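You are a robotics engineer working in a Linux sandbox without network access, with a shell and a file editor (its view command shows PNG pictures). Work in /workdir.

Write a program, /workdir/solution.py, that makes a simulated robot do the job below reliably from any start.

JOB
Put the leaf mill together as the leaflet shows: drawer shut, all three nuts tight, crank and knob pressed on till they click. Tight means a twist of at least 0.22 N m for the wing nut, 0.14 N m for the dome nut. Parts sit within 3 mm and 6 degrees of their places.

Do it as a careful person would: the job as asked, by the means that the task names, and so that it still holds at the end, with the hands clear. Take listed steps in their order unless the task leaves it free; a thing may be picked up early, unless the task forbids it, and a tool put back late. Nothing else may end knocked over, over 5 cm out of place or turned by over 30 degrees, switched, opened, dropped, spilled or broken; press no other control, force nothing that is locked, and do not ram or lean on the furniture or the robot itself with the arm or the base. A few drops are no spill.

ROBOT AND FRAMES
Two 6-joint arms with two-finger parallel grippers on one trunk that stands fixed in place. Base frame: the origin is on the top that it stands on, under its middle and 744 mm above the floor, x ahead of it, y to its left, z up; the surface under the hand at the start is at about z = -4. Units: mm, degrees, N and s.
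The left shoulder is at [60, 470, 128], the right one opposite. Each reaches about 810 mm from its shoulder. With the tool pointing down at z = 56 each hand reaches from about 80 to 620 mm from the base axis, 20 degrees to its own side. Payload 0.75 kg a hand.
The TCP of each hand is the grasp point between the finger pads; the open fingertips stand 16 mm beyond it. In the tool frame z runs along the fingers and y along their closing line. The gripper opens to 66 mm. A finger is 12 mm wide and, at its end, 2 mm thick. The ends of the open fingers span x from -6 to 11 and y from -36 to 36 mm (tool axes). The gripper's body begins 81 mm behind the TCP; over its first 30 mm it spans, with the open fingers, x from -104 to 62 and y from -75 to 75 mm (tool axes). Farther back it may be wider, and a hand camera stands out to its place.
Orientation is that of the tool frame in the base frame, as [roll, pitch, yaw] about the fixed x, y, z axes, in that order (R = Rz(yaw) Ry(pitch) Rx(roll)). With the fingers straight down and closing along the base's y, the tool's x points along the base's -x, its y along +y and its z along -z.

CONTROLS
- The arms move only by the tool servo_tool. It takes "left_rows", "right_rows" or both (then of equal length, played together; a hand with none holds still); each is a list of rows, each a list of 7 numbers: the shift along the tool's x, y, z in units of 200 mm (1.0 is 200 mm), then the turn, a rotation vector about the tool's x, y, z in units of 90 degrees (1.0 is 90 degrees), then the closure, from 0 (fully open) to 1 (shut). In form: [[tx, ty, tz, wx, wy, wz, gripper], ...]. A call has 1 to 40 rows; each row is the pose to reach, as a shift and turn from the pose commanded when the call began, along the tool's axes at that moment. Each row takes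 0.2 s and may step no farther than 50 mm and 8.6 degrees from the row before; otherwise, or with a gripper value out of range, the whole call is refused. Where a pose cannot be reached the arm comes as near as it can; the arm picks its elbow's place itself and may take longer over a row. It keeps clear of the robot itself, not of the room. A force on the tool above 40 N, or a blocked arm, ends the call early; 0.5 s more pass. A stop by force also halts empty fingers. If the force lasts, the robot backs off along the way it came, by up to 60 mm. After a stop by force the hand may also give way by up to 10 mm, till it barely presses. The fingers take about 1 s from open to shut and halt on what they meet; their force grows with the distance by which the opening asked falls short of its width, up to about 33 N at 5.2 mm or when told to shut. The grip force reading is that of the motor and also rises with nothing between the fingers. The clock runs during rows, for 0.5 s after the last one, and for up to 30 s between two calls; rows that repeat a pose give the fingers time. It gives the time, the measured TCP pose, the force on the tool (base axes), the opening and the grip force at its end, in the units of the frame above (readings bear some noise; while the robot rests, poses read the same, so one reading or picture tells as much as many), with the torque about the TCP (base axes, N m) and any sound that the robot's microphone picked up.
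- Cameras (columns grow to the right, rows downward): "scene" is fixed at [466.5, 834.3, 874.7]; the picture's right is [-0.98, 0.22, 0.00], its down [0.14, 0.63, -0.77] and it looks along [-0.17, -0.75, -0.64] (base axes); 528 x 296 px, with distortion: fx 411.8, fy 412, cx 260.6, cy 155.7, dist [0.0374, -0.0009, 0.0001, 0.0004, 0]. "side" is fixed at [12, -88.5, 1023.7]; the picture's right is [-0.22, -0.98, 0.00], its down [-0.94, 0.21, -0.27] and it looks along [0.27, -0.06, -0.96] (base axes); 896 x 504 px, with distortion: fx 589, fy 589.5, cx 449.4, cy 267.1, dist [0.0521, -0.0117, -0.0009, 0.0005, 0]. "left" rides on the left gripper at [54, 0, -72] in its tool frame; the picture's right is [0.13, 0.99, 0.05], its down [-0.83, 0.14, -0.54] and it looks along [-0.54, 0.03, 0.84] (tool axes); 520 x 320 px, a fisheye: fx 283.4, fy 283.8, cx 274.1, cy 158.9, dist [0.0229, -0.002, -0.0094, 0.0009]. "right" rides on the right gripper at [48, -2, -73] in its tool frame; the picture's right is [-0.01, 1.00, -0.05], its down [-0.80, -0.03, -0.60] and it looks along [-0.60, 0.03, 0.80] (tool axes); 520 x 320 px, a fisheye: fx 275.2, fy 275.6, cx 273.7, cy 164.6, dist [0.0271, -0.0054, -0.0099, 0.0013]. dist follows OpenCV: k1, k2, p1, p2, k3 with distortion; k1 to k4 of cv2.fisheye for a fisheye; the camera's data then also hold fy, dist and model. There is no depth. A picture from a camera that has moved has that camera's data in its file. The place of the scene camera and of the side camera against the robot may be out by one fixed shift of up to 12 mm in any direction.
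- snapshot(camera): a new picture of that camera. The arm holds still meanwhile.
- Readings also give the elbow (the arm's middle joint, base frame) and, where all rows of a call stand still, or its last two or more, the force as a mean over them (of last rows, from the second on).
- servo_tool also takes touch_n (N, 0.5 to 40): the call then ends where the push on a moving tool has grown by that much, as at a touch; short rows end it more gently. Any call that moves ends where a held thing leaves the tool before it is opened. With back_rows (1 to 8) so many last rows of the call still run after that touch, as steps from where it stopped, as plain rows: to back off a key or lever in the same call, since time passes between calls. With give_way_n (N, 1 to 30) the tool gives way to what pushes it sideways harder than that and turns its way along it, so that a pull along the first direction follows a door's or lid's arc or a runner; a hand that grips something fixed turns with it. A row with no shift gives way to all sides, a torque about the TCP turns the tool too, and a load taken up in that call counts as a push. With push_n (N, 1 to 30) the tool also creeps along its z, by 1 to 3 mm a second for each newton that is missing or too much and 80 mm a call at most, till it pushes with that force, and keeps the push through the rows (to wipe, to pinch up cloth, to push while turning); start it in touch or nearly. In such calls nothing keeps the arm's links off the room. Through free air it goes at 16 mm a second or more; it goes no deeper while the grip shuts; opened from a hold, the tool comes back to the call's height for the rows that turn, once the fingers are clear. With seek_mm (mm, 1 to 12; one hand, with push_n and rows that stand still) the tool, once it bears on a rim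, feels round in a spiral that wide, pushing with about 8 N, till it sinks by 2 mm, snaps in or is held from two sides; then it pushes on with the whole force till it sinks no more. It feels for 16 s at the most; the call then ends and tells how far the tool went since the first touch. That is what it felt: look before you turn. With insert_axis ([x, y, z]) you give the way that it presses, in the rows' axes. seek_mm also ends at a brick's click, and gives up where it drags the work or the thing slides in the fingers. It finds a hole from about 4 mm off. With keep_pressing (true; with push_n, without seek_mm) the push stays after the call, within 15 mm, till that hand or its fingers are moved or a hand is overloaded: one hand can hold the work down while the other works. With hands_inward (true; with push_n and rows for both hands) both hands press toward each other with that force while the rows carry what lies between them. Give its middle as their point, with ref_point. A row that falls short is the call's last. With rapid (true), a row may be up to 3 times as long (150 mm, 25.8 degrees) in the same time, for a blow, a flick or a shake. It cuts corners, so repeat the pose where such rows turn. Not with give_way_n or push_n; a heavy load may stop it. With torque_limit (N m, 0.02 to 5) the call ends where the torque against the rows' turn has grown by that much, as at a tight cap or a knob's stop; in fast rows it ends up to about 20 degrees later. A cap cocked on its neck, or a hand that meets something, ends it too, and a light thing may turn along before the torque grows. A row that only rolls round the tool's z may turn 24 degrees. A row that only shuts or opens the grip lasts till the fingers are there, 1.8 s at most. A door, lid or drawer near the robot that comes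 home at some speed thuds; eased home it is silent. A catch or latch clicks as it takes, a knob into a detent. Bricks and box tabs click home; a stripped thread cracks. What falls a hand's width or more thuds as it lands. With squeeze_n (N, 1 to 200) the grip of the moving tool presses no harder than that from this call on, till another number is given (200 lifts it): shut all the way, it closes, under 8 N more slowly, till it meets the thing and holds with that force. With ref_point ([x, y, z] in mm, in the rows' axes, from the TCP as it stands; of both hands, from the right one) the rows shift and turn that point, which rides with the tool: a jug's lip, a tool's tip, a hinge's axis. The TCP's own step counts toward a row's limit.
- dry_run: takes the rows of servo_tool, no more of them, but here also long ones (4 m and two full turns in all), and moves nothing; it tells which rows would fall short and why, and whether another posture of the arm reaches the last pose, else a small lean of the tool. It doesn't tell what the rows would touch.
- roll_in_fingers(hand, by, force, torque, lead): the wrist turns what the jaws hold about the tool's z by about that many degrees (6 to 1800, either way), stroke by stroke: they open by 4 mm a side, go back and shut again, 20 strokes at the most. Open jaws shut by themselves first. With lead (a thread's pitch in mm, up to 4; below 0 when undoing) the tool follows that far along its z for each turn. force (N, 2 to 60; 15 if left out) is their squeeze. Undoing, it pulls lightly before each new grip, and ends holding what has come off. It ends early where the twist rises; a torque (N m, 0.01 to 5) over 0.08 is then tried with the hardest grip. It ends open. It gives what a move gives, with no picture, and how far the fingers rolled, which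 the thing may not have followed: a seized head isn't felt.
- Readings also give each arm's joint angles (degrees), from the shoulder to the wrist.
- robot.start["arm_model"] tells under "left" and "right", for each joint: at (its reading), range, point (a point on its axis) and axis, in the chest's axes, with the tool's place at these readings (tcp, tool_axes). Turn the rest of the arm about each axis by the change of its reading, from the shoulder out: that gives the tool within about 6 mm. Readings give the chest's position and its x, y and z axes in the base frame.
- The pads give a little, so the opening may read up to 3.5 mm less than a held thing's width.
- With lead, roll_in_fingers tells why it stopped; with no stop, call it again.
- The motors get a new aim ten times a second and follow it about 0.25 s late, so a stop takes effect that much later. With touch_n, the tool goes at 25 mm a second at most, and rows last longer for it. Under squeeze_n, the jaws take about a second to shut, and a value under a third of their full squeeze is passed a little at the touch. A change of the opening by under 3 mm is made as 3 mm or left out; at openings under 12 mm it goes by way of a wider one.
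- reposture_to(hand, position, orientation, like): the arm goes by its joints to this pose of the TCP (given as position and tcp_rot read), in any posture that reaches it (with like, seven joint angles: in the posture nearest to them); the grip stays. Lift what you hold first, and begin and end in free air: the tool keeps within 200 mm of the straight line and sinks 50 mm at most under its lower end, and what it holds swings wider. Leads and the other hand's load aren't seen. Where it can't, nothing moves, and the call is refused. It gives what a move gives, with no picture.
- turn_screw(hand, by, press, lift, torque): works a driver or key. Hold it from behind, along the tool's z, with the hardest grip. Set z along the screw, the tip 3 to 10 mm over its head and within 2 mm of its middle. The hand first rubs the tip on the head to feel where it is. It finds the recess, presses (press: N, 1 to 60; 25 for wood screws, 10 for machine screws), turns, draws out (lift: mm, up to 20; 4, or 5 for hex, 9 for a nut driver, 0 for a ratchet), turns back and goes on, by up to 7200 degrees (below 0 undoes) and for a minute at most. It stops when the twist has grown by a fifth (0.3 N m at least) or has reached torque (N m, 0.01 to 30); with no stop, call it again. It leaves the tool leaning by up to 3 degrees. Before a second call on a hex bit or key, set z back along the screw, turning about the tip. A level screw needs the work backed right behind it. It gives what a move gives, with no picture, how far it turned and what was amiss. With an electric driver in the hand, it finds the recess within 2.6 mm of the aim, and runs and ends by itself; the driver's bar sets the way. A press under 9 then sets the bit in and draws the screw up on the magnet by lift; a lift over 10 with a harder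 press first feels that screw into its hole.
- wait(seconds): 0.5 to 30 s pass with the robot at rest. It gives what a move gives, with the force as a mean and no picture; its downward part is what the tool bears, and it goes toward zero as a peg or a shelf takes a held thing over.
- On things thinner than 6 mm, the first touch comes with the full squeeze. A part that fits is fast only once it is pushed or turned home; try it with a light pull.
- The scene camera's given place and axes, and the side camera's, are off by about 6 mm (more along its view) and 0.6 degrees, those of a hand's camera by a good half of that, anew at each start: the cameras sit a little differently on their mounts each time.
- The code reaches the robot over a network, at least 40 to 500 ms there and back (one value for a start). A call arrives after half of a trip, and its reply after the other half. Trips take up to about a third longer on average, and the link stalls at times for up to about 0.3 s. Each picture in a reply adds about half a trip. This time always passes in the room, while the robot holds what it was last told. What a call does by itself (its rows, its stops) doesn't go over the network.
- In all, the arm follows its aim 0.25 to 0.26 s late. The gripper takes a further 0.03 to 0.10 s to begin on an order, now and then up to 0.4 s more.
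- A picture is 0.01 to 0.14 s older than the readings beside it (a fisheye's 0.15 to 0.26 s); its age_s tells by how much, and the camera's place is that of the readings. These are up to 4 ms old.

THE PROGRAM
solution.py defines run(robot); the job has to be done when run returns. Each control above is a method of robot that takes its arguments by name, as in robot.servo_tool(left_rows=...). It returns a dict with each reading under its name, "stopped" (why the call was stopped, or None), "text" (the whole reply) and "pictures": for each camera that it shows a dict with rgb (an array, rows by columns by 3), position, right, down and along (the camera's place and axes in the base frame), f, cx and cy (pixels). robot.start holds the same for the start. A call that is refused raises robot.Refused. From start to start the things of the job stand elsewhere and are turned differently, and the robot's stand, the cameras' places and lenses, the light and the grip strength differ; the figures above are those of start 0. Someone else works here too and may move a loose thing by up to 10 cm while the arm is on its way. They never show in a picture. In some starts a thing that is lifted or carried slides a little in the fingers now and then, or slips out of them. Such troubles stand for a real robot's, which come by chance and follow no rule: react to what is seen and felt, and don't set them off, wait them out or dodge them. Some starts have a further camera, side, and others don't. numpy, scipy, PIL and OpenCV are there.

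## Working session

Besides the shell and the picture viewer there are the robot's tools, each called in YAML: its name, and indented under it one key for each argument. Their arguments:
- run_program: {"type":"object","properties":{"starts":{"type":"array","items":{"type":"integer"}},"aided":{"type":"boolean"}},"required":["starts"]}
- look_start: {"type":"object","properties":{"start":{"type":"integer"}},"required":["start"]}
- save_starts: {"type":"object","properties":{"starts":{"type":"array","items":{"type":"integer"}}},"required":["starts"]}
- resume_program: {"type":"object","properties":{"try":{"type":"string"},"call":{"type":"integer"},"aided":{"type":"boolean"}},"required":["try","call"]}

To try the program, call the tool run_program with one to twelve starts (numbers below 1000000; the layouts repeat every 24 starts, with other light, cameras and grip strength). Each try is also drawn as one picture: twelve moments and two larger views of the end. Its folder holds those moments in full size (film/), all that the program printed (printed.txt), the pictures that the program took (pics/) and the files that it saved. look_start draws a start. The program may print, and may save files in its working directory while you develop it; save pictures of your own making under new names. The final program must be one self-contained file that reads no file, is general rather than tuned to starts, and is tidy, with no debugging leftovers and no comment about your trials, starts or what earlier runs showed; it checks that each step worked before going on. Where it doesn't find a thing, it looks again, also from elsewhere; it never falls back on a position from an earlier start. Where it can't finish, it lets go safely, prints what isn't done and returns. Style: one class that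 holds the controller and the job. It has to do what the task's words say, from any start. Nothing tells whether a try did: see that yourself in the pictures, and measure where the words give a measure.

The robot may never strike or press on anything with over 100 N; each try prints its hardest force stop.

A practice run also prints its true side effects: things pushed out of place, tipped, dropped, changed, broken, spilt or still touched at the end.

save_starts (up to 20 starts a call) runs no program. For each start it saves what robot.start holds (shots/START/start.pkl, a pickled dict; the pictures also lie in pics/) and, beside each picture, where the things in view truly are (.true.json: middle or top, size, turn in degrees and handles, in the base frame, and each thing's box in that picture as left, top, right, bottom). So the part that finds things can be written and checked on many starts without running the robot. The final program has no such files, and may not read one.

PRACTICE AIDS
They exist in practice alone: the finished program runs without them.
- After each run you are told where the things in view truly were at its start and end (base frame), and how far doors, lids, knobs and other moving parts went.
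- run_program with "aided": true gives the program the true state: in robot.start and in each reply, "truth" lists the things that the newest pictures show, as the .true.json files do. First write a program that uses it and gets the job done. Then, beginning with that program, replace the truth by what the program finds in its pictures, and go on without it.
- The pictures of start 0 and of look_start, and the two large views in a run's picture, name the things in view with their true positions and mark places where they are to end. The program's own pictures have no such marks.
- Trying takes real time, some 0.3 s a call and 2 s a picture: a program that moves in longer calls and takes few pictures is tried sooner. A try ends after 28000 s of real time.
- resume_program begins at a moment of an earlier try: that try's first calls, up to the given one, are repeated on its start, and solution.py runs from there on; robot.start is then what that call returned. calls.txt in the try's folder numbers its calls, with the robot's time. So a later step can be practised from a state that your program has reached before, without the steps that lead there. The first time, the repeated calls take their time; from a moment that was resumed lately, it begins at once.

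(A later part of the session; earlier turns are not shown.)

```bash
cd /workdir && ls shots/*/pics/*side.png | wc -l; python3 -c "
import json,glob,collections,pickle
import numpy as np
T=collections.defaultdict(list)
for s in range(24):
    seen={}
    for f in glob.glob(f'shots/{s}/pics/*.true.json'):
        for t in json.load(open(f))['things']:
            seen[(t['name'],tuple(t['centre']))]=t
    for t in seen.values(): T[t['name']].append((s,t))
for n,l in T.items():
    c=np.array([t['centre'] for s,t in l]); z=np.array([t['size'] for s,t in l])
    print(n,len(l),'x',c[:,0].min(),c[:,0].max(),'y',c[:,1].min(),c[:,1].max(),'size',z.min(0),z.max(0),'tilt',set(t['tilt'] for s,t in l), set(k for s,t in l for k in t)-{'name','centre','size','yaw','tilt','foot_top_z','box'})
for n in ['powder drawer','clamp plate','crank','bearing bar','spindle']:
    print(n,[(s,*[int(v) for v in t['centre'][:2]],int(t['yaw'])) for s,t in T[n]])
print([t['foot_top_z'][0] for s,t in T['powder drawer']])
for s in range(24):
    d=pickle.load(open(f'shots/{s}/start.pkl','rb')); print(s,d['left_position'],d['right_position'],d['left_tcp_rot'], [p['rgb'].shape[:2] for p in d['pictures'].values()])
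"
```

```text
24
powder drawer 24 x 151.0 462.0 y -95.0 113.0 size [ 85. 107.  43.] [ 98. 122.  49.] tilt {0} set()
foot bearing 24 x 52.0 355.0 y -446.0 178.0 size [17. 17. 22.] [19. 19. 26.] tilt {0} set()
spindle 24 x 301.0 571.0 y -548.0 -326.0 size [  7.   7. 137.] [  9.   9. 157.] tilt {0, 2} set()
cone burr 24 x 88.0 330.0 y -465.0 191.0 size [33. 35. 24.] [38. 40. 28.] tilt {0} set()
ring burr 24 x 70.0 373.0 y -545.0 -301.0 size [52. 51. 26.] [60. 58. 30.] tilt {0} set()
spacer 48 x 97.0 394.0 y -287.0 296.0 size [17. 16. 26.] [19. 18. 30.] tilt {0} set()
clamp plate 24 x 400.0 476.0 y -153.0 -15.0 size [169.  54.   7.] [194.  62.   9.] tilt {0} set()
copper hopper 24 x 169.0 520.0 y -29.0 207.0 size [84. 84. 53.] [96. 96. 61.] tilt {0} set()
bearing bar 24 x 285.0 463.0 y -367.0 -228.0 size [98. 22. 15.] [113.  26.  17.] tilt {0} set()
flanged bush 24 x 163.0 397.0 y -413.0 206.0 size [22. 21. 14.] [26. 24. 16.] tilt {0} set()
nylon collar 24 x 172.0 324.0 y -396.0 266.0 size [20. 19. 11.] [23. 22. 13.] tilt {0} set()
wing nut 48 x 154.0 443.0 y -422.0 251.0 size [35. 16. 20.] [40. 18. 22.] tilt {0} set()
crank 24 x 374.0 517.0 y -385.0 -206.0 size [94. 19. 30.] [108.  22.  34.] tilt {0} set()
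dome nut 24 x 171.0 376.0 y -453.0 -205.0 size [26. 25. 19.] [30. 29. 22.] tilt {0} set()
powder drawer [(0, 238, 19, -107), (1, 151, 63, -111), (2, 393, 71, 99), (3, 219, 47, -101), (4, 259, 21, -95), (5, 421, 93, 84), (6, 218, 38, -134), (7, 237, 38, -96), (8, 316, 87, -114), (9, 226, 60, -86), (10, 157, -17, -103), (11, 224, 67, -68), (12, 462, 57, 91), (13, 188, -95, -107), (14, 286, 19, -110), (15, 216, 17, -119), (16, 225, 113, -78), (17, 247, 55, -74), (18, 170, -21, -80), (19, 208, 32, -77), (20, 209, 73, -107), (21, 204, -16, -86), (22, 163, -4, -85), (23, 197, 52, -72)]
clamp plate [(0, 472, -94, 67), (1, 400, -21, 90), (2, 436, -87, 75), (3, 470, -76, -62), (4, 454, -141, 74), (5, 446, -72, 101), (6, 453, -82, -79), (7, 455, -107, 99), (8, 421, -64, -86), (9, 457, -141, 105), (10, 476, -31, 110), (11, 469, -26, 91), (12, 439, -122, 73), (13, 461, -146, 84), (14, 464, -114, 90), (15, 437, -91, 60), (16, 448, -15, 88), (17, 468, -26, 79), (18, 410, -113, 114), (19, 432, -153, 75), (20, 432, -30, -80), (21, 442, -125, -91), (22, 417, -123, 82), (23, 437, -140, 88)]
crank [(0, 453, -365, -118), (1, 441, -206, -59), (2, 448, -257, -67), (3, 492, -224, -102), (4, 469, -335, -86), (5, 480, -236, -105), (6, 476, -271, -103), (7, 463, -268, -88), (8, 488, -293, -79), (9, 508, -295, -86), (10, 470, -308, -41), (11, 445, -296, -71), (12, 409, -385, -129), (13, 517, -382, -72), (14, 468, -314, -90), (15, 450, -294, -93), (16, 433, -309, -78), (17, 501, -211, -82), (18, 374, -359, -132), (19, 449, -347, -88), (20, 461, -268, -109), (21, 445, -280, -67), (22, 442, -308, -73), (23, 448, -373, -73)]
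bearing bar [(0, 383, -300, -106), (1, 380, -259, -116), (2, 378, -280, -85), (3, 435, -268, -91), (4, 358, -316, -79), (5, 401, -282, -89), (6, 387, -287, -85), (7, 394, -301, -97), (8, 384, -266, -88), (9, 463, -294, -95), (10, 386, -295, -97), (11, 393, -337, -97), (12, 355, -336, -111), (13, 405, -367, -117), (14, 382, -331, -85), (15, 366, -319, -91), (16, 391, -228, -112), (17, 430, -274, -76), (18, 285, -364, -127), (19, 381, -323, -103), (20, 356, -283, -63), (21, 337, -329, -93), (22, 376, -286, -114), (23, 377, -339, -87)]
spindle [(0, 562, -411, -37), (1, 488, -363, 43), (2, 494, -383, 95), (3, 548, -376, -7), (4, 505, -469, 105), (5, 512, -437, 101), (6, 571, -329, 43), (7, 472, -402, 39), (8, 513, -389, 141), (9, 487, -464, -110), (10, 474, -413, 19), (11, 470, -448, 132), (12, 301, -501, 116), (13, 484, -548, 91), (14, 498, -467, -99), (15, 475, -445, -70), (16, 416, -424, -8), (17, 539, -392, -121), (18, 434, -476, -144), (19, 435, -477, -39), (20, 529, -402, -109), (21, 314, -520, 171), (22, 518, -326, 149), (23, 543, -405, 91)]
[-4.0, -1.0, -10.0, -8.0, -4.0, -1.0, -5.0, -3.0, -8.0, -6.0, -8.0, -2.0, -2.0, -6.0, -9.0, -1.0, -2.0, -6.0, -6.0, 0.0, -3.0, 0.0, -3.0, -5.0]
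0 [285.9, 33.1, 259.8] [410.8, -426.4, 261.3] [179.2, -0.6, 179.7] [(296, 528), (320, 520), (320, 520), (504, 896)]
1 [300.1, 470.6, 314.4] [270.4, -228.1, 319.7] [-179.9, -0.8, -180.0] [(296, 528), (320, 520), (320, 520), (504, 896)]
2 [395.7, 468.7, 250.3] [402.8, -436.7, 256.5] [-179.9, -0.9, -180.0] [(296, 528), (320, 520), (320, 520), (504, 896)]
3 [396.2, 468.8, 285.0] [303.5, -344.8, 290.5] [-179.9, -0.8, 179.7] [(296, 528), (320, 520), (320, 520), (504, 896)]
4 [396.4, 469.7, 280.3] [267.9, -387.1, 286.4] [179.9, -0.9, 179.8] [(296, 528), (320, 520), (320, 520), (504, 896)]
5 [300.4, 469.6, 307.9] [271.0, -227.5, 312.4] [179.9, -0.7, -180.0] [(296, 528), (320, 520), (320, 520), (504, 896)]
6 [285.8, 37.2, 258.9] [328.5, -324.3, 261.3] [179.1, -0.5, 179.6] [(296, 528), (320, 520), (320, 520), (504, 896)]
7 [342.8, 82.2, 262.2] [334.0, -251.0, 263.4] [179.2, -0.6, 179.7] [(296, 528), (320, 520), (320, 520), (504, 896)]
8 [288.1, 23.4, 253.4] [320.2, -330.6, 296.2] [179.0, -0.5, 179.8] [(296, 528), (320, 520), (320, 520), (504, 896)]
9 [283.3, 53.5, 261.5] [405.1, -355.1, 262.7] [179.1, -0.5, 179.7] [(296, 528), (320, 520), (320, 520), (504, 896)]
10 [396.1, 469.7, 289.5] [322.3, -409.4, 296.5] [-179.9, -1.0, -179.8] [(296, 528), (320, 520), (320, 520), (504, 896)]
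11 [300.2, 470.1, 324.3] [339.1, -449.0, 342.5] [179.9, -0.7, 179.9] [(296, 528), (320, 520), (320, 520), (504, 896)]
12 [300.4, 469.7, 325.0] [300.2, -469.9, 321.3] [179.9, -0.7, -180.0] [(296, 528), (320, 520), (320, 520), (504, 896)]
13 [396.7, 470.5, 284.5] [389.4, -446.5, 290.5] [179.9, -0.8, 179.9] [(296, 528), (320, 520), (320, 520), (504, 896)]
14 [300.1, 469.9, 313.0] [317.7, -444.9, 318.4] [179.9, -0.8, 179.9] [(296, 528), (320, 520), (320, 520), (504, 896)]
15 [396.4, 470.3, 263.0] [329.1, -429.7, 267.9] [-179.8, -0.7, 179.9] [(296, 528), (320, 520), (320, 520), (504, 896)]
16 [337.3, 103.6, 267.7] [290.9, -200.2, 303.4] [179.2, -0.6, 179.7] [(296, 528), (320, 520), (320, 520), (504, 896)]
17 [346.6, 65.6, 259.4] [328.8, -258.2, 290.2] [179.1, -0.5, 179.7] [(296, 528), (320, 520), (320, 520), (504, 896)]
18 [286.2, 38.2, 279.2] [339.8, -243.0, 256.3] [179.1, -0.4, 179.7] [(296, 528), (320, 520), (320, 520), (504, 896)]
19 [300.2, 469.9, 324.2] [327.7, -495.8, 344.8] [179.9, -0.8, -179.8] [(296, 528), (320, 520), (320, 520), (504, 896)]
20 [281.1, 64.2, 267.3] [277.0, -219.8, 327.4] [179.1, -0.6, 179.7] [(296, 528), (320, 520), (320, 520), (504, 896)]
21 [300.2, 470.2, 322.3] [349.9, -390.7, 326.6] [-179.9, -0.8, 180.0] [(296, 528), (320, 520), (320, 520), (504, 896)]
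22 [396.3, 469.5, 299.7] [296.4, -295.5, 304.1] [-180.0, -0.9, -180.0] [(296, 528), (320, 520), (320, 520), (504, 896)]
23 [300.2, 469.8, 324.9] [312.3, -278.4, 335.3] [179.9, -0.7, 179.8] [(296, 528), (320, 520), (320, 520), (504, 896)]
```

```bash
cd /workdir && cat > dev.py <<'EOF'
import numpy as np, cv2, json, pickle, glob
from scipy.spatial.transform import Rotation as Rot
def camR(p): return np.array([p['right'],p['down'],p['along']],float).T
def K(p): return np.array([[p['f'],0,p['cx']],[0,p['fy'],p['cy']],[0,0,1.]])
def ray(p,uv):
    uv=np.asarray(uv,float).reshape(-1,1,2)
    if p['model']=='fisheye': n=cv2.fisheye.undistortPoints(uv,K(p),np.array(p['dist'],float))
    else: n=cv2.undistortPoints(uv,K(p),np.array(p['dist'],float))
    d=np.c_[n.reshape(-1,2),np.ones(len(n))]@camR(p).T
    return d/np.linalg.norm(d,axis=1,keepdims=True)
def proj(p,X):
    X=np.asarray(X,float).reshape(-1,3)
    c=(X-np.array(p['position']))@camR(p)
    k=p['dist']
    if p['model']=='fisheye':
        r=np.hypot(c[:,0],c[:,1])+1e-12; t=np.arctan2(r,c[:,2]); td=t*(1+k[0]*t**2+k[1]*t**4+k[2]*t**6+k[3]*t**8)
        return np.c_[p['f']*td*c[:,0]/r+p['cx'],p['fy']*td*c[:,1]/r+p['cy']]
    return cv2.projectPoints(c,np.zeros(3),np.zeros(3),K(p),np.array(k,float))[0].reshape(-1,2)
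def onplane(p,uv,z):
    d=ray(p,uv); o=np.array(p['position']); return o+d*((z-o[2])/d[:,2])[:,None]
def tri(obs):
    A=np.zeros((3,3));b=np.zeros(3)
    for p,uv in obs:
        d=ray(p,uv)[0];M=np.eye(3)-np.outer(d,d);A+=M;b+=M@np.array(p['position'])
    return np.linalg.solve(A,b)
def start(s): return pickle.load(open(f'/workdir/shots/{s}/start.pkl','rb'))
def truth(s):
    seen={}
    for f in glob.glob(f'/workdir/shots/{s}/pics/*.true.json'):
        for t in json.load(open(f))['things']: seen[(t['name'],tuple(t['centre']))]=t
    return list(seen.values())
def sheet(ims,n,path,scale=1):
    h=max(i.shape[0] for i in ims);w=max(i.shape[1] for i in ims)
    ims=[cv2.copyMakeBorder(i,0,h-i.shape[0],0,w-i.shape[1],0) for i in ims]
    while len(ims)%n: ims.append(np.zeros_like(ims[0]))
    o=np.vstack([np.hstack(ims[i:i+n]) for i in range(0,len(ims),n)])
    if scale!=1:o=cv2.resize(o,None,fx=scale,fy=scale,interpolation=cv2.INTER_CUBIC if scale>1 else cv2.INTER_AREA)
    cv2.imwrite(path,o)
EOF
python3 -c "
from dev import *
P=start(0)['pictures']
print(tri([(P['side'],(520,126)),(P['scene'],(145,126)),(P['right'],(321,126))]))
print(tri([(P['side'],(518,0)),(P['scene'],(100,71))]))
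print(onplane(P['side'],[(520,126),(305,166)],0))
print(onplane(P['side'],[(430,233),(387,232),(471,213)],60))
cv2.imwrite('tmp/a.png',cv2.resize(P['scene']['rgb'][...,::-1],None,fx=3,fy=3,interpolation=cv2.INTER_CUBIC))
"
```

```text
[ 558.14085371 -354.06976939   26.03073684]
[ 665.35492326 -346.38196221  252.74957708]
[[ 5.42737553e+02 -3.46474277e+02 -1.13686838e-13]
 [ 5.49449750e+02  7.13730718e+01  0.00000000e+00]]
[[ 346.71084471 -128.80482475   60.        ]
 [ 364.64301823  -56.62078905   60.        ]
 [ 367.15988904 -206.35641636   60.        ]]
```

View /workdir/tmp/a.png

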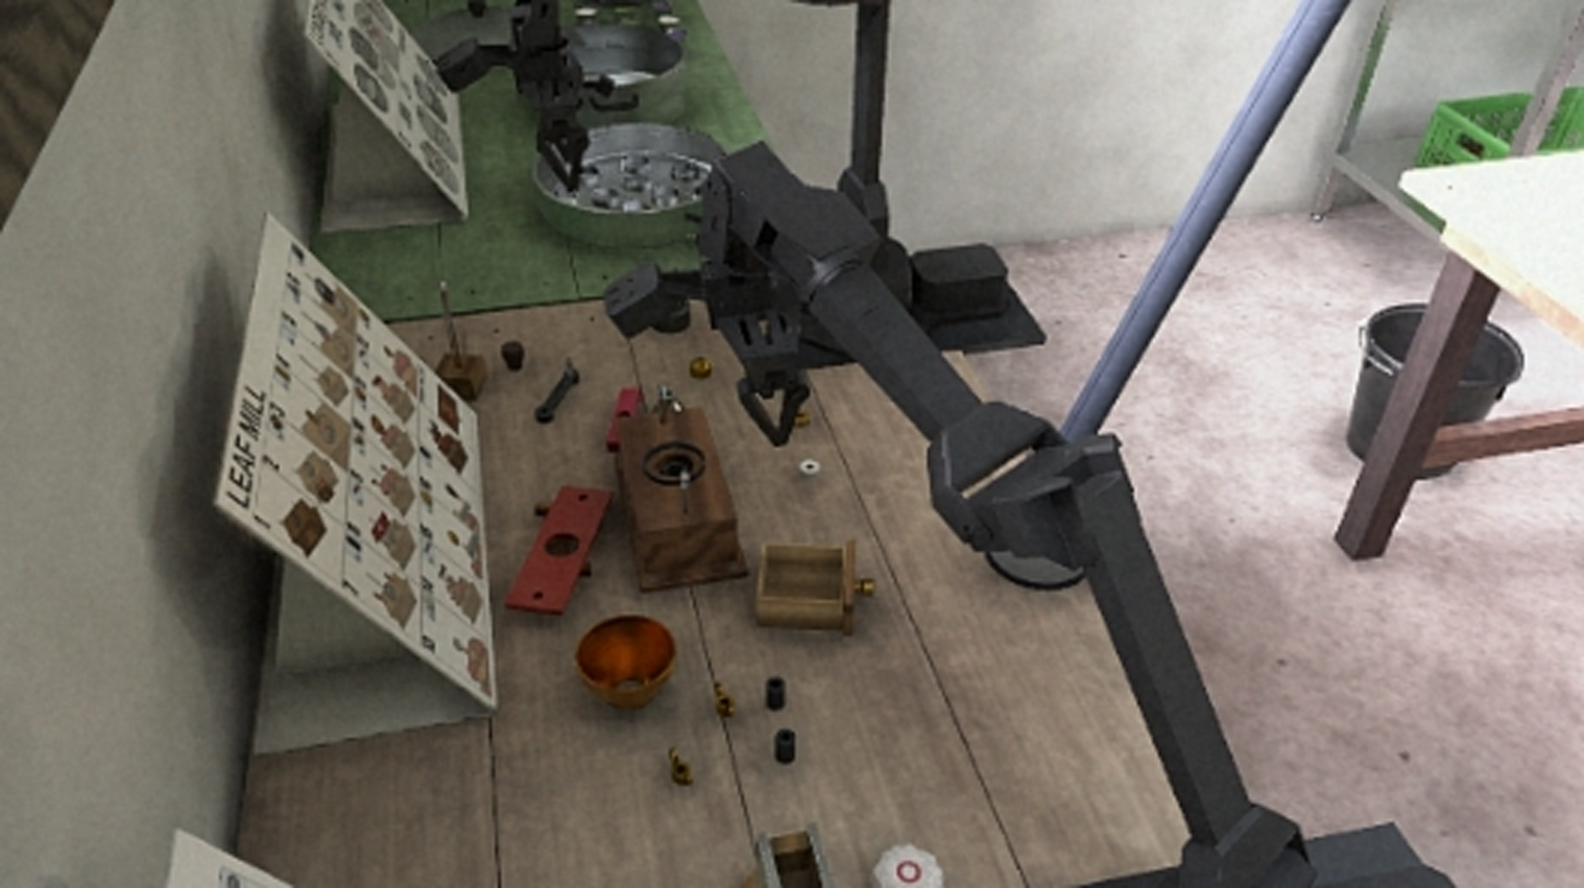

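```bash
cd /workdir && python3 -c "
from dev import *
P=start(0)['pictures']
p=P['scene']
print(onplane(p,[(497/3,710/3),(475/3,408/3),(253/3,752/3)],-4))
for uv,y in [((217/3,510/3),72),((268/3,213/3),-347)]:
    d=ray(p,uv)[0];o=p['position'];print(o+d*(y-o[1])/d[1])
"
cat > solution.py <<'EOF'
import numpy as np, os, time, pickle, sys
from scipy.spatial.transform import Rotation as Rot
def run(robot):
    print(os.getcwd(), os.listdir('.'), sys.version, os.cpu_count())
    print(robot.start.get('truth'))
    S=robot.start
    cmd={h:[np.array(S[h+'_position']),Rot.from_euler('xyz',S[h+'_tcp_rot'],degrees=True).as_matrix()] for h in('left','right')}
    D=np.diag([-1.,1,-1])
    def move(h,p,R,g=0):
        p0,R0=cmd[h]; t=R0.T@(np.array(p)-p0); w=Rot.from_matrix(R0.T@R).as_rotvec(degrees=True)
        n=int(max(np.linalg.norm(t)/35,np.linalg.norm(w)/8,1))+1
        rows=[[*(t*k/n/200),*(w*k/n/90),g] for k in range(1,n+1)]
        t0=time.time()
        r=robot.servo_tool(**{h+'_rows':rows+[rows[-1]]})
        cmd[h]=[np.array(p,float),R]
        print(h,np.round(p),time.time()-t0,list(r['pictures']),r['stopped'],r[h+'_position'],r[h+'_tcp_rot'],r[h+'_ft_force'])
        return r
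    r=move('left',[300,400,280],D)
    print(r['text']); print(r.keys())
    R=Rot.from_euler('y',-20,degrees=True).as_matrix()@D
    n=np.array([-0.82,0,0.57])
    for s in (215,130,45):
        for y in (-310,-240,-170,-100,-30,40):
            P=np.array([547+s*0.57,y,s*0.82])
            cam=P+n*150+np.array([0.57,0,0.82])*20
            move('right',cam-R@[48,-2,-73],R)
            t0=time.time()
            r=robot.snapshot(camera='right');print('snap',time.time()-t0)
    print(r['text']); print(r.keys()); print(r['truth'])
EOF
```

```text
[[ 560.36443833   83.7259037    -4.        ]
 [ 565.46281052 -375.45502292   -4.        ]
 [ 766.90294451   83.15958357   -4.        ]]
[725.55590252  72.         258.46385302]
[ 719.95176006 -347.          282.09129537]
```

run_program:
  starts: [0]
  aided: true

```text
start 0: the program ran to its end; ended at 37 s after 37 calls; force stops 0; side effects: mill peg block tipped; picture: runs/003_start0/film.png
truly, at the start (base frame, mm): powder drawer middle [238.0, 19.0, 18.0], turned -107.0 degrees; foot bearing middle [217.0, -342.0, 8.0], turned -85.0 degrees; spindle middle [562.0, -411.0, 71.0], turned -37.0 degrees; cone burr middle [330.0, -315.0, 9.0], turned -87.0 degrees; ring burr middle [299.0, -501.0, 10.0], turned -97.0 degrees; spacer middle [309.0, 192.0, 10.0], turned -84.0 degrees; spacer middle [304.0, 134.0, 10.0], turned -126.0 degrees; clamp plate middle [472.0, -94.0, 12.0], turned 67.0 degrees; copper hopper middle [429.0, 93.0, 24.0], turned -77.0 degrees; bearing bar middle [383.0, -300.0, 4.0], turned -106.0 degrees; flanged bush middle [188.0, -257.0, 3.0], turned -118.0 degrees; nylon collar middle [197.0, -169.0, 2.0], turned -99.0 degrees; wing nut middle [349.0, 131.0, 6.0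], turned -80.0 degrees; wing nut middle [399.0, 193.0, 6.0], turned -73.0 degrees; crank middle [453.0, -365.0, 12.0], turned -118.0 degrees; dome nut middle [281.0, -381.0, 6.0], turned -93.0 degrees
truly, at the end (base frame, mm): powder drawer middle [238.0, 19.0, 18.0], turned -107.0 degrees; foot bearing middle [217.0, -342.0, 8.0], turned -85.0 degrees; spindle middle [527.0, -515.0, 11.0], turned -12.0 degrees; cone burr middle [330.0, -315.0, 9.0], turned -87.0 degrees; ring burr middle [299.0, -501.0, 10.0], turned -97.0 degrees; spacer middle [309.0, 192.0, 10.0], turned -84.0 degrees; spacer middle [304.0, 134.0, 10.0], turned -126.0 degrees; clamp plate middle [472.0, -94.0, 12.0], turned 67.0 degrees; copper hopper middle [429.0, 93.0, 24.0], turned -77.0 degrees; bearing bar middle [383.0, -300.0, 4.0], turned -106.0 degrees; flanged bush middle [188.0, -257.0, 3.0], turned -118.0 degrees; nylon collar middle [197.0, -169.0, 2.0], turned -99.0 degrees; wing nut middle [349.0, 131.0, 6.0], turned -80.0 degrees; wing nut middle [399.0, 193.0, 6.0], turned -73.0 degrees; crank middle [453.0, -365.0, 12.0], turned -118.0 degrees; dome nut middle [281.0, -381.0, 6.0], turned -93.0 degrees
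05094909668 [] None [523.5, -338.9, 85.8] [-179.9, 20.2, -179.7] [-3.1, -1.5, -0.8]
snap 0.7743465900421143
right [531.  42.  87.] 1.0095200538635254 [] None [525.0, -268.6, 86.0] [-179.8, 20.1, -179.7] [-2.1, -1.5, -0.5]
snap 0.7255508899688721
taken
dict_keys(['stopped', 'text', 'taken', 'truth', 'pictures'])
[{'name': 'powder drawer', 'centre': [238.0, 19.0, 18.0], 'size': [89.0, 111.0, 44.0], 'yaw': -107.0, 'tilt': 0, 'foot_top_z': [-4.0, 40.0]}, {'name': 'foot bearing', 'centre': [217.0, -342.0, 8.0], 'size': [17.0, 17.0, 23.0], 'yaw': -85.0, 'tilt': 0, 'foot_top_z': [-4.0, 19.0]}, {'name': 'spindle', 'centre': [527.0, -515.0, 11.0], 'size': [8.0, 8.0, 142.0], 'yaw': -12.0, 'tilt': 100, 'foot_top_z': [-7.0, 29.0]}, {'name': 'cone burr', 'centre': [330.0, -315.0, 9.0], 'size': [34.0, 36.0, 25.0], 'yaw': -87.0, 'tilt': 0, 'foot_top_z': [-4.0, 21.0]}, {'name': 'ring burr', 'centre': [299.0, -501.0, 10.0], 'size': [54.0, 53.0, 27.0], 'yaw': -97.0, 'tilt': 0, 'foot_top_z': [-4.0, 23.0]}, {'name': 'spacer', 'centre': [309.0, 192.0, 10.0], 'size': [17.0, 16.0, 27.0], 'yaw': -84.0, 'tilt': 0, 'foot_top_z': [-4.0, 23.0]}, {'name': 'spacer', 'centre': [304.0, 134.0, 10.0], 'size': [17.0, 16.0, 27.0], 'yaw': -126.0, 'tilt': 0, 'foot_top_z': [-4.0, 23.0]}, {'name': 'clamp plate', 'centre': [472.0, -94.0, 12.0], 'size': [175.0, 56.0, 8.0], 'yaw': 67.0, 'tilt': 0, 'foot_top_z': [8.0, 16.0]}, {'name': 'copper hopper', 'centre': [429.0, 93.0, 24.0], 'size': [87.0, 87.0, 55.0], 'yaw': -77.0, 'tilt': 0, 'foot_top_z': [-4.0, 51.0]}, {'name': 'bearing bar', 'centre': [383.0, -300.0, 4.0], 'size': [102.0, 23.0, 15.0], 'yaw': -106.0, 'tilt': 0, 'foot_top_z': [-4.0, 12.0]}, {'name': 'flanged bush', 'centre': [188.0, -257.0, 3.0], 'size': [23.0, 22.0, 14.0], 'yaw': -118.0, 'tilt': 0, 'foot_top_z':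 [-4.0, 11.0]}, {'name': 'nylon collar', 'centre': [197.0, -169.0, 2.0], 'size': [21.0, 20.0, 12.0], 'yaw': -99.0, 'tilt': 0, 'foot_top_z': [-4.0, 8.0]}, {'name': 'wing nut', 'centre': [349.0, 131.0, 6.0], 'size': [36.0, 16.0, 20.0], 'yaw': -80.0, 'tilt': 0, 'foot_top_z': [-4.0, 16.0]}, {'name': 'wing nut', 'centre': [399.0, 193.0, 6.0], 'size': [36.0, 16.0, 20.0], 'yaw': -73.0, 'tilt': 0, 'foot_top_z': [-4.0, 16.0]}, {'name': 'crank', 'centre': [453.0, -365.0, 12.0], 'size': [97.0, 20.0, 31.0], 'yaw': -118.0, 'tilt': 0, 'foot_top_z': [-4.0, 27.0]}, {'name': 'dome nut', 'centre': [281.0, -381.0, 6.0], 'size': [27.0, 26.0, 20.0], 'yaw': -93.0, 'tilt': 0, 'foot_top_z': [-4.0, 16.0]}]
```

```bash
cd /workdir; ls runs/003_start0 runs/003_start0/*/ | head -80; cut -c1-260 runs/003_start0/printed.txt | grep -v '^snap'; head -8 runs/003_start0/calls.txt | cut -c1-300
```

```text
runs/003_start0:
calls.txt
film
film.png
pics
printed.txt
solution.py

runs/003_start0/film/:
00_0s.png
01_6s.png
02_6s.png
03_11s.png
04_16s.png
05_16s.png
06_21s.png
07_21s.png
08_28s.png
09_33s.png
10_33s.png
11_37s.png

runs/003_start0/pics/:
000_left.json
000_left.png
000_right.json
000_right.png
000_scene.json
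000_scene.png
000_side.json
000_side.png
004_right.json
004_right.png
006_right.json
006_right.png
008_right.json
008_right.png
010_right.json
010_right.png
013_right.json
013_right.png
015_right.json
015_right.png
017_right.json
017_right.png
020_right.json
020_right.png
022_right.json
022_right.png
024_right.json
024_right.png
027_right.json
027_right.png
029_right.json
029_right.png
032_right.json
032_right.png
034_right.json
034_right.png
036_right.json
036_right.png
039_right.json
039_right.png
041_right.json
041_right.png
043_right.json
043_right.png
/workdir/runs/003_start0 ['.link', 'solution.py', 'printed.txt', 'pics'] 3.13.15 (main, Aug  5 2026, 12:25:43) [GCC 15.3.0] 2
[{'name': 'powder drawer', 'centre': [238.0, 19.0, 18.0], 'size': [89.0, 111.0, 44.0], 'yaw': -107.0, 'tilt': 0, 'foot_top_z': [-4.0, 40.0]}, {'name': 'foot bearing', 'centre': [217.0, -342.0, 8.0], 'size': [17.0, 17.0, 23.0], 'yaw': -85.0, 'tilt': 0, 'foot_to
left [300 400 280] 2.4820382595062256 [] None [298.7, 400.4, 279.6] [-179.4, 0.0, 179.8] [1.6, -0.5, 0.9]
time_s: 3.1
left_position: [298.7, 400.4, 279.6]
left_tcp_rot: [-179.4, 0.0, 179.8]
left_ft_force: [1.6, -0.5, 0.9]
left_wrist_torque: [0.03, -0.09, 0.0]
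left_opening: 66.0
left_gripper_force: 0.1
left_joint angles: [15.8, -20.2, 0.0, 100.8, 0.6, 99.3, 15.7]
left_elbow: [13.8, 483.1, 429.9]
right_position: [410.7, -426.4, 261.3]
right_tcp_rot: [-179.7, -0.9, -180.0]
right_ft_force: [0.2, 0.3, 0.1]
right_wrist_torque: [-0.04, 0.06, 0.01]
right_opening: 66.0
right_gripper_force: 0.1
right_joint angles: [7.2, -0.2, 0.0, 83.9, -0.2, 97.2, 7.1]
right_elbow: [118.3, -463.1, 427.9]
left joints allow a turn about the tool's z of: [190.0, -160.0]
chest position: [0.2, 0.1, 127.9]
chest axes: [[1.0, 0.0, 0.0], [0.0, 1.0, 0.0], [0.0, 0.0, 1.0]]
dict_keys(['stopped', 'text', 'time_s', 'left_position', 'left_tcp_rot', 'left_ft_force', 'left_wrist_torque', 'left_opening', 'left_gripper_force', 'left_joint angles', 'left_elbow', 'right_position', 'right_tcp_rot', 'right_ft_force', 'right_wrist_torque', '
right [ 628. -308.  226.] 2.065894365310669 [] None [626.5, -307.0, 227.7] [-179.7, 19.7, -179.8] [-5.2, -1.3, -2.4]
right [ 628. -238.  226.] 0.9274816513061523 [] None [626.3, -278.5, 228.0] [-179.8, 20.1, -179.4] [-1.4, -1.0, 0.4]
right [ 628. -168.  226.] 0.9457030296325684 [] None [626.5, -278.7, 226.8] [-179.8, 20.0, -179.8] [-1.2, -0.2, 0.5]
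right [628. -98. 226.] 0.9308731555938721 [] None [625.2, -274.9, 226.7] [-179.8, 20.1, -179.7] [-2.3, -0.3, 0.2]
right [628. -28. 226.] 0.7271645069122314 [] None [624.5, -272.4, 226.2] [-179.8, 20.0, -179.7] [-0.8, 0.4, 0.5]
right [628.  42. 226.] 0.868053674697876 [] None [623.8, -269.8, 225.0] [-179.7, 20.0, -179.7] [-0.2, -1.0, 1.6]
right [ 580. -308.  156.] 2.7179460525512695 [] None [573.2, -616.6, 153.4] [179.6, 19.8, 179.9] [-2.3, 2.6, -1.5]
right [ 580. -238.  156.] 1.3848214149475098 [] None [576.4, -545.4, 145.2] [179.4, 19.0, -179.9] [3.7, -0.9, 0.1]
right [ 580. -168.  156.] 1.0873665809631348 [] None [575.5, -476.6, 146.7] [179.7, 19.0, -179.7] [4.3, -0.3, 0.2]
right [580. -98. 156.] 1.1442766189575195 [] None [572.0, -406.8, 147.2] [180.0, 19.3, -179.6] [-1.1, -0.2, -2.2]
right [580. -28. 156.] 1.338517427444458 [] None [571.2, -337.2, 153.1] [180.0, 20.1, -179.6] [-2.9, -1.4, -0.4]
right [580.  42. 156.] 1.2544260025024414 [] None [571.7, -268.0, 153.1] [-179.7, 20.0, -179.4] [-3.2, -1.8, -1.8]
right [ 531. -308.   87.] 3.2892138957977295 [] None [524.3, -617.9, 82.0] [179.5, 19.9, 179.9] [-3.3, 0.6, -0.2]
right [ 531. -238.   87.] 1.1275148391723633 [] None [527.5, -549.1, 75.6] [179.4, 19.2, -179.9] [3.4, -0.4, -0.1]
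right [ 531. -168.   87.] 1.1104803085327148 [] None [524.9, -478.3, 76.9] [179.7, 19.2, -179.9] [4.2, 0.4, -0.4]
right [531. -98.  87.] 1.0264925956726074 [] None [521.2, -409.3, 78.8] [-179.9, 19.4, -179.7] [-1.1, -0.2, -1.8]
right [531. -28.  87.] 1.175105094909668 [] None [523.5, -338.9, 85.8] [-179.9, 20.2, -179.7] [-3.1, -1.5, -0.8]
right [531.  42.  87.] 1.0095200538635254 [] None [525.0, -268.6, 86.0] [-179.8, 20.1, -179.7] [-2.1, -1.5, -0.5]
taken
dict_keys(['stopped', 'text', 'taken', 'truth', 'pictures'])
[{'name': 'powder drawer', 'centre': [238.0, 19.0, 18.0], 'size': [89.0, 111.0, 44.0], 'yaw': -107.0, 'tilt': 0, 'foot_top_z': [-4.0, 40.0]}, {'name': 'foot bearing', 'centre': [217.0, -342.0, 8.0], 'size': [17.0, 17.0, 23.0], 'yaw': -85.0, 'tilt': 0, 'foot_to
1 3.1 s servo_tool
2 5.6 s servo_tool
3 5.9 s snapshot
4 7.0 s servo_tool
5 7.3 s snapshot
6 8.4 s servo_tool
7 8.7 s snapshot
8 9.7 s servo_tool
```

View /workdir/runs/003_start0/film.png

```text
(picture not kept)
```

```bash
cd /workdir && cat > kin.py <<'EOF'
import numpy as np, time, pickle
from scipy.spatial.transform import Rotation as Rot
def rx(a): return Rot.from_euler('x',a,degrees=True).as_matrix()
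def ry(a): return Rot.from_euler('y',a,degrees=True).as_matrix()
def rz(a): return Rot.from_euler('z',a,degrees=True).as_matrix()
DOWN=np.diag([-1.,1,-1])
SG={'left':-1,'right':1}
def fk(h,q):
    s=SG[h]; A=rz(s*q[0]); p=np.array([60,-470*s,128.])
    p=p+A@ry(q[1])@[59.55,0,300]; B=A@ry(q[1]+q[3]); p=p+B@[0,0,300]
    R=B@rz(s*q[4])@ry(q[5])@rz(s*q[6]); return p+R@[0,0,199.7],R
def ik(h,p,R):
    s=SG[h]; w=np.asarray(p,float)-R[:,2]*199.7-[60,-470*s,128.]
    a=np.degrees(np.arctan2(w[1],w[0])); r=np.hypot(*w[:2]); d=np.hypot(r,w[2]); L=np.hypot(59.55,300)
    if d>604: return None
    q2=np.degrees(np.arctan2(r,w[2])-np.arccos((L*L+d*d-9e4)/(2*L*d))-np.arctan2(59.55,300))
    q4=180-np.degrees(np.arccos((L*L+9e4-d*d)/(600*L))-np.arctan2(59.55,300))
    M=(rz(a)@ry(q2+q4)).T@R
    e=Rot.from_matrix(M).as_euler('ZYZ',degrees=True)
    q=np.array([s*a,q2,0,q4,s*e[0],e[1],s*e[2]])
    lo=[-175,-104,0,2,-175,-105,-175];hi=[175,70,0,178,175,126,175]
    if (q<lo).any() or (q>hi).any(): return None
    return q
class Ctl:
    def __init__(s,robot):
        s.robot=robot; s.r=robot.start; s.g={'left':0,'right':0}; s.log=[]; s.n=0
        s.cmd={h:list(s.pose(h)) for h in('left','right')}
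    def pose(s,h): return np.array(s.r[h+'_position']),Rot.from_euler('xyz',s.r[h+'_tcp_rot'],degrees=True).as_matrix()
    def servo(s,h,rows,**k):
        t0=time.time()
        s.r=r=s.robot.servo_tool(**{h+'_rows':[[float(v) for v in x] for x in rows]},**k)
        s.log.append(('servo',h,rows,k,r))
        print(f"{r['time_s']:.1f} [{time.time()-t0:.1f}]",h[0],r['stopped'],r[h+'_position'],r[h+'_tcp_rot'],r[h+'_ft_force'],r[h+'_opening'],r[h+'_gripper_force'],[l for l in r['text'].split('\n') if not l.startswith(('left','right','chest','time_s'))])
        return r
    def move(s,h,p,R,g=None,v=35,hold=1,**k):
        if ik(h,p,R) is None: print('unreachable',p); return None
        if g is not None: s.g[h]=g
        p0,R0=s.cmd[h]; t=R0.T@(np.array(p)-p0); w=Rot.from_matrix(R0.T@R).as_rotvec(degrees=True)
        n=int(max(np.linalg.norm(t)/v,np.linalg.norm(w)/8,0))+1
        rows=[[*(t*k/n/200),*(w*k/n/90),s.g[h]] for k in range(1,n+1)]
        s.cmd[h]=[np.array(p,float),R]
        return s.servo(h,rows+[rows[-1]]*hold,**k)
    def snap(s,c,tag=''):
        r=s.robot.snapshot(camera=c); s.log.append(('snap',c,tag,r,s.r)); return r['pictures'][c]
    def save(s): pickle.dump(s.log,open('log.pkl','wb'))
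EOF
python3 -c "
from kin import *
from dev import *
S=start(0)
for h in SG:
    p,R=fk(h,S[h+'_joint angles']);print(p,S[h+'_position'],ik(h,p,R))
"
cat > solution.py <<'EOF'
import sys; sys.path.insert(0,'/workdir')
from kin import *
def run(robot):
    c=Ctl(robot)
    c.move('left',[300,400,280],DOWN)
    u=np.array([0.53,0,0.85]); n=np.array([-0.85,0,0.53])
    for h,ys in (('right',(-320,-250,-180,-110)),('left',(-40,35))):
      R=ry(-35)@DOWN
      c.move(h,[450,ys[0],280],R)
      for i,s in enumerate((235,150,65)):
        for y in ys[::1 if i%2==0 else -1]:
            P=np.array([560,y,0])+u*s
            cam=P+n*160+u*5
            if s<100 and y<-300: continue
            if c.move(h,cam-R@[50,0,-73],R): c.snap(h)
      c.move(h,[450,y,280],R)
      c.move(h,[300,-400*SG[h],280],DOWN)
    c.save()
EOF
```

```text
[286.05070139  33.21426316 259.35947725] [285.9, 33.1, 259.8] [6.260e+01 3.480e+01 0.000e+00 3.190e+01 1.000e-01 1.144e+02 6.230e+01]
[ 410.85264578 -426.37408642  261.45217017] [410.8, -426.4, 261.3] [ 7.2 -0.2  0.  83.9 -0.2 97.2  7.1]
```

run_program:
  starts: [0]
  aided: true

```text
start 0: the program ran to its end; ended at 38 s after 26 calls; force stops 0; side effects: none; picture: runs/004_start0/film.png
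truly, at the start (base frame, mm): powder drawer middle [238.0, 19.0, 18.0], turned -107.0 degrees; foot bearing middle [217.0, -342.0, 8.0], turned -85.0 degrees; spindle middle [562.0, -411.0, 71.0], turned -37.0 degrees; cone burr middle [330.0, -315.0, 9.0], turned -87.0 degrees; ring burr middle [299.0, -501.0, 10.0], turned -97.0 degrees; spacer middle [309.0, 192.0, 10.0], turned -84.0 degrees; spacer middle [304.0, 134.0, 10.0], turned -126.0 degrees; clamp plate middle [472.0, -94.0, 12.0], turned 67.0 degrees; copper hopper middle [429.0, 93.0, 24.0], turned -77.0 degrees; bearing bar middle [383.0, -300.0, 4.0], turned -106.0 degrees; flanged bush middle [188.0, -257.0, 3.0], turned -118.0 degrees; nylon collar middle [197.0, -169.0, 2.0], turned -99.0 degrees; wing nut middle [349.0, 131.0, 6.0], turned -80.0 degrees; wing nut middle [399.0, 193.0, 6.0], turned -73.0 degrees; crank middle [453.0, -365.0, 12.0], turned -118.0 degrees; dome nut middle [281.0, -381.0, 6.0], turned -93.0 degrees
truly, at the end (base frame, mm): powder drawer middle [238.0, 19.0, 18.0], turned -107.0 degrees; foot bearing middle [217.0, -342.0, 8.0], turned -85.0 degrees; spindle middle [562.0, -411.0, 71.0], turned -37.0 degrees; cone burr middle [330.0, -315.0, 9.0], turned -87.0 degrees; ring burr middle [299.0, -501.0, 10.0], turned -97.0 degrees; spacer middle [309.0, 192.0, 10.0], turned -84.0 degrees; spacer middle [304.0, 134.0, 10.0], turned -126.0 degrees; clamp plate middle [472.0, -94.0, 12.0], turned 67.0 degrees; copper hopper middle [429.0, 93.0, 24.0], turned -77.0 degrees; bearing bar middle [383.0, -300.0, 4.0], turned -106.0 degrees; flanged bush middle [188.0, -257.0, 3.0], turned -118.0 degrees; nylon collar middle [197.0, -169.0, 2.0], turned -99.0 degrees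; wing nut middle [349.0, 131.0, 6.0], turned -80.0 degrees; wing nut middle [399.0, 193.0, 6.0], turned -73.0 degrees; crank middle [453.0, -365.0, 12.0], turned -118.0 degrees; dome nut middle [281.0, -381.0, 6.0], turned -93.0 degrees
3.1 [2.4] l None [298.6, 400.4, 279.6] [-179.4, 0.0, 179.8] [1.5, -0.5, 0.8] 66.0 0.1 []
5.0 [1.5] r None [452.0, -318.5, 277.4] [-179.5, 34.5, -179.9] [2.5, 1.9, 1.0] 66.0 0.1 []
7.2 [1.9] r None [632.7, -320.6, 256.9] [-179.7, 34.9, -179.7] [-3.8, -1.6, -1.4] 66.0 0.1 []
9.1 [1.3] r None [631.9, -249.3, 257.3] [-179.7, 34.9, -179.5] [-4.6, -2.1, -2.5] 66.0 0.0 []
unreachable [ 634.02868207 -180.          257.68072258]
unreachable [ 634.02868207 -110.          257.68072258]
11.4 [1.5] r None [586.9, -109.5, 183.9] [-179.4, 35.0, -179.2] [-2.2, -1.8, -0.8] 66.0 0.1 []
13.4 [1.5] r None [590.0, -180.5, 171.8] [-178.5, 34.0, -179.3] [4.5, 3.4, 1.5] 66.0 0.0 []
15.3 [1.2] r None [591.1, -250.3, 173.6] [-178.9, 34.1, -179.4] [5.0, 1.8, 1.5] 66.0 0.0 []
17.2 [1.4] r None [589.7, -319.4, 176.0] [-179.3, 34.0, -179.6] [4.7, 3.2, -0.8] 66.0 0.1 []
19.3 [1.4] r None [545.0, -252.4, 118.2] [-179.9, 35.5, -180.0] [-0.3, 0.1, 1.0] 66.0 0.1 []
21.2 [1.3] r None [542.7, -181.3, 113.8] [-179.6, 35.1, -179.6] [-2.0, -2.1, -0.1] 66.0 0.1 []
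23.2 [1.3] r None [542.6, -110.4, 112.0] [-179.3, 35.1, -179.3] [-2.8, -3.0, -1.3] 66.0 0.0 []
25.7 [1.8] r None [451.0, -109.4, 265.2] [-177.9, 34.5, -178.7] [0.9, 0.0, -1.0] 66.0 0.1 []
28.6 [2.3] r None [301.1, -400.9, 281.1] [-179.9, 0.5, -179.7] [1.8, 0.7, 1.8] 66.0 0.1 []
unreachable [450, -40, 280]
unreachable [634.02868207 -40.         257.68072258]
unreachable [634.02868207  35.         257.68072258]
unreachable [588.97868207  35.         185.43072258]
unreachable [588.97868207 -40.         185.43072258]
unreachable [543.92868207 -40.         113.18072258]
32.4 [2.9] l None [543.4, 34.0, 113.4] [-179.5, 34.5, -179.6] [-4.7, 4.9, -0.6] 66.0 0.0 []
34.9 [1.7] l None [448.1, 34.5, 277.2] [179.8, 34.5, 179.8] [-1.7, 4.0, -2.2] 66.0 0.0 []
38.2 [2.7] l None [302.2, 401.6, 278.4] [-179.1, 0.0, -179.9] [2.2, -0.9, 1.4] 66.0 0.1 []
```

```bash
cd /workdir && python3 -c "
from dev import *
fs=sorted(f for f in glob.glob('runs/004_start0/pics/*.png') if '000_' not in f);print(fs)
ims=[cv2.imread(f)[::-1,::-1] for f in fs]
sheet(ims[:6],2,'tmp/a.png',1.8);sheet(ims[6:],2,'tmp/b.png',1.8)
"
```

```text
['runs/004_start0/pics/005_right.png', 'runs/004_start0/pics/007_right.png', 'runs/004_start0/pics/010_right.png', 'runs/004_start0/pics/012_right.png', 'runs/004_start0/pics/014_right.png', 'runs/004_start0/pics/017_right.png', 'runs/004_start0/pics/019_right.png', 'runs/004_start0/pics/021_right.png', 'runs/004_start0/pics/024_right.png', 'runs/004_start0/pics/029_left.png']
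```

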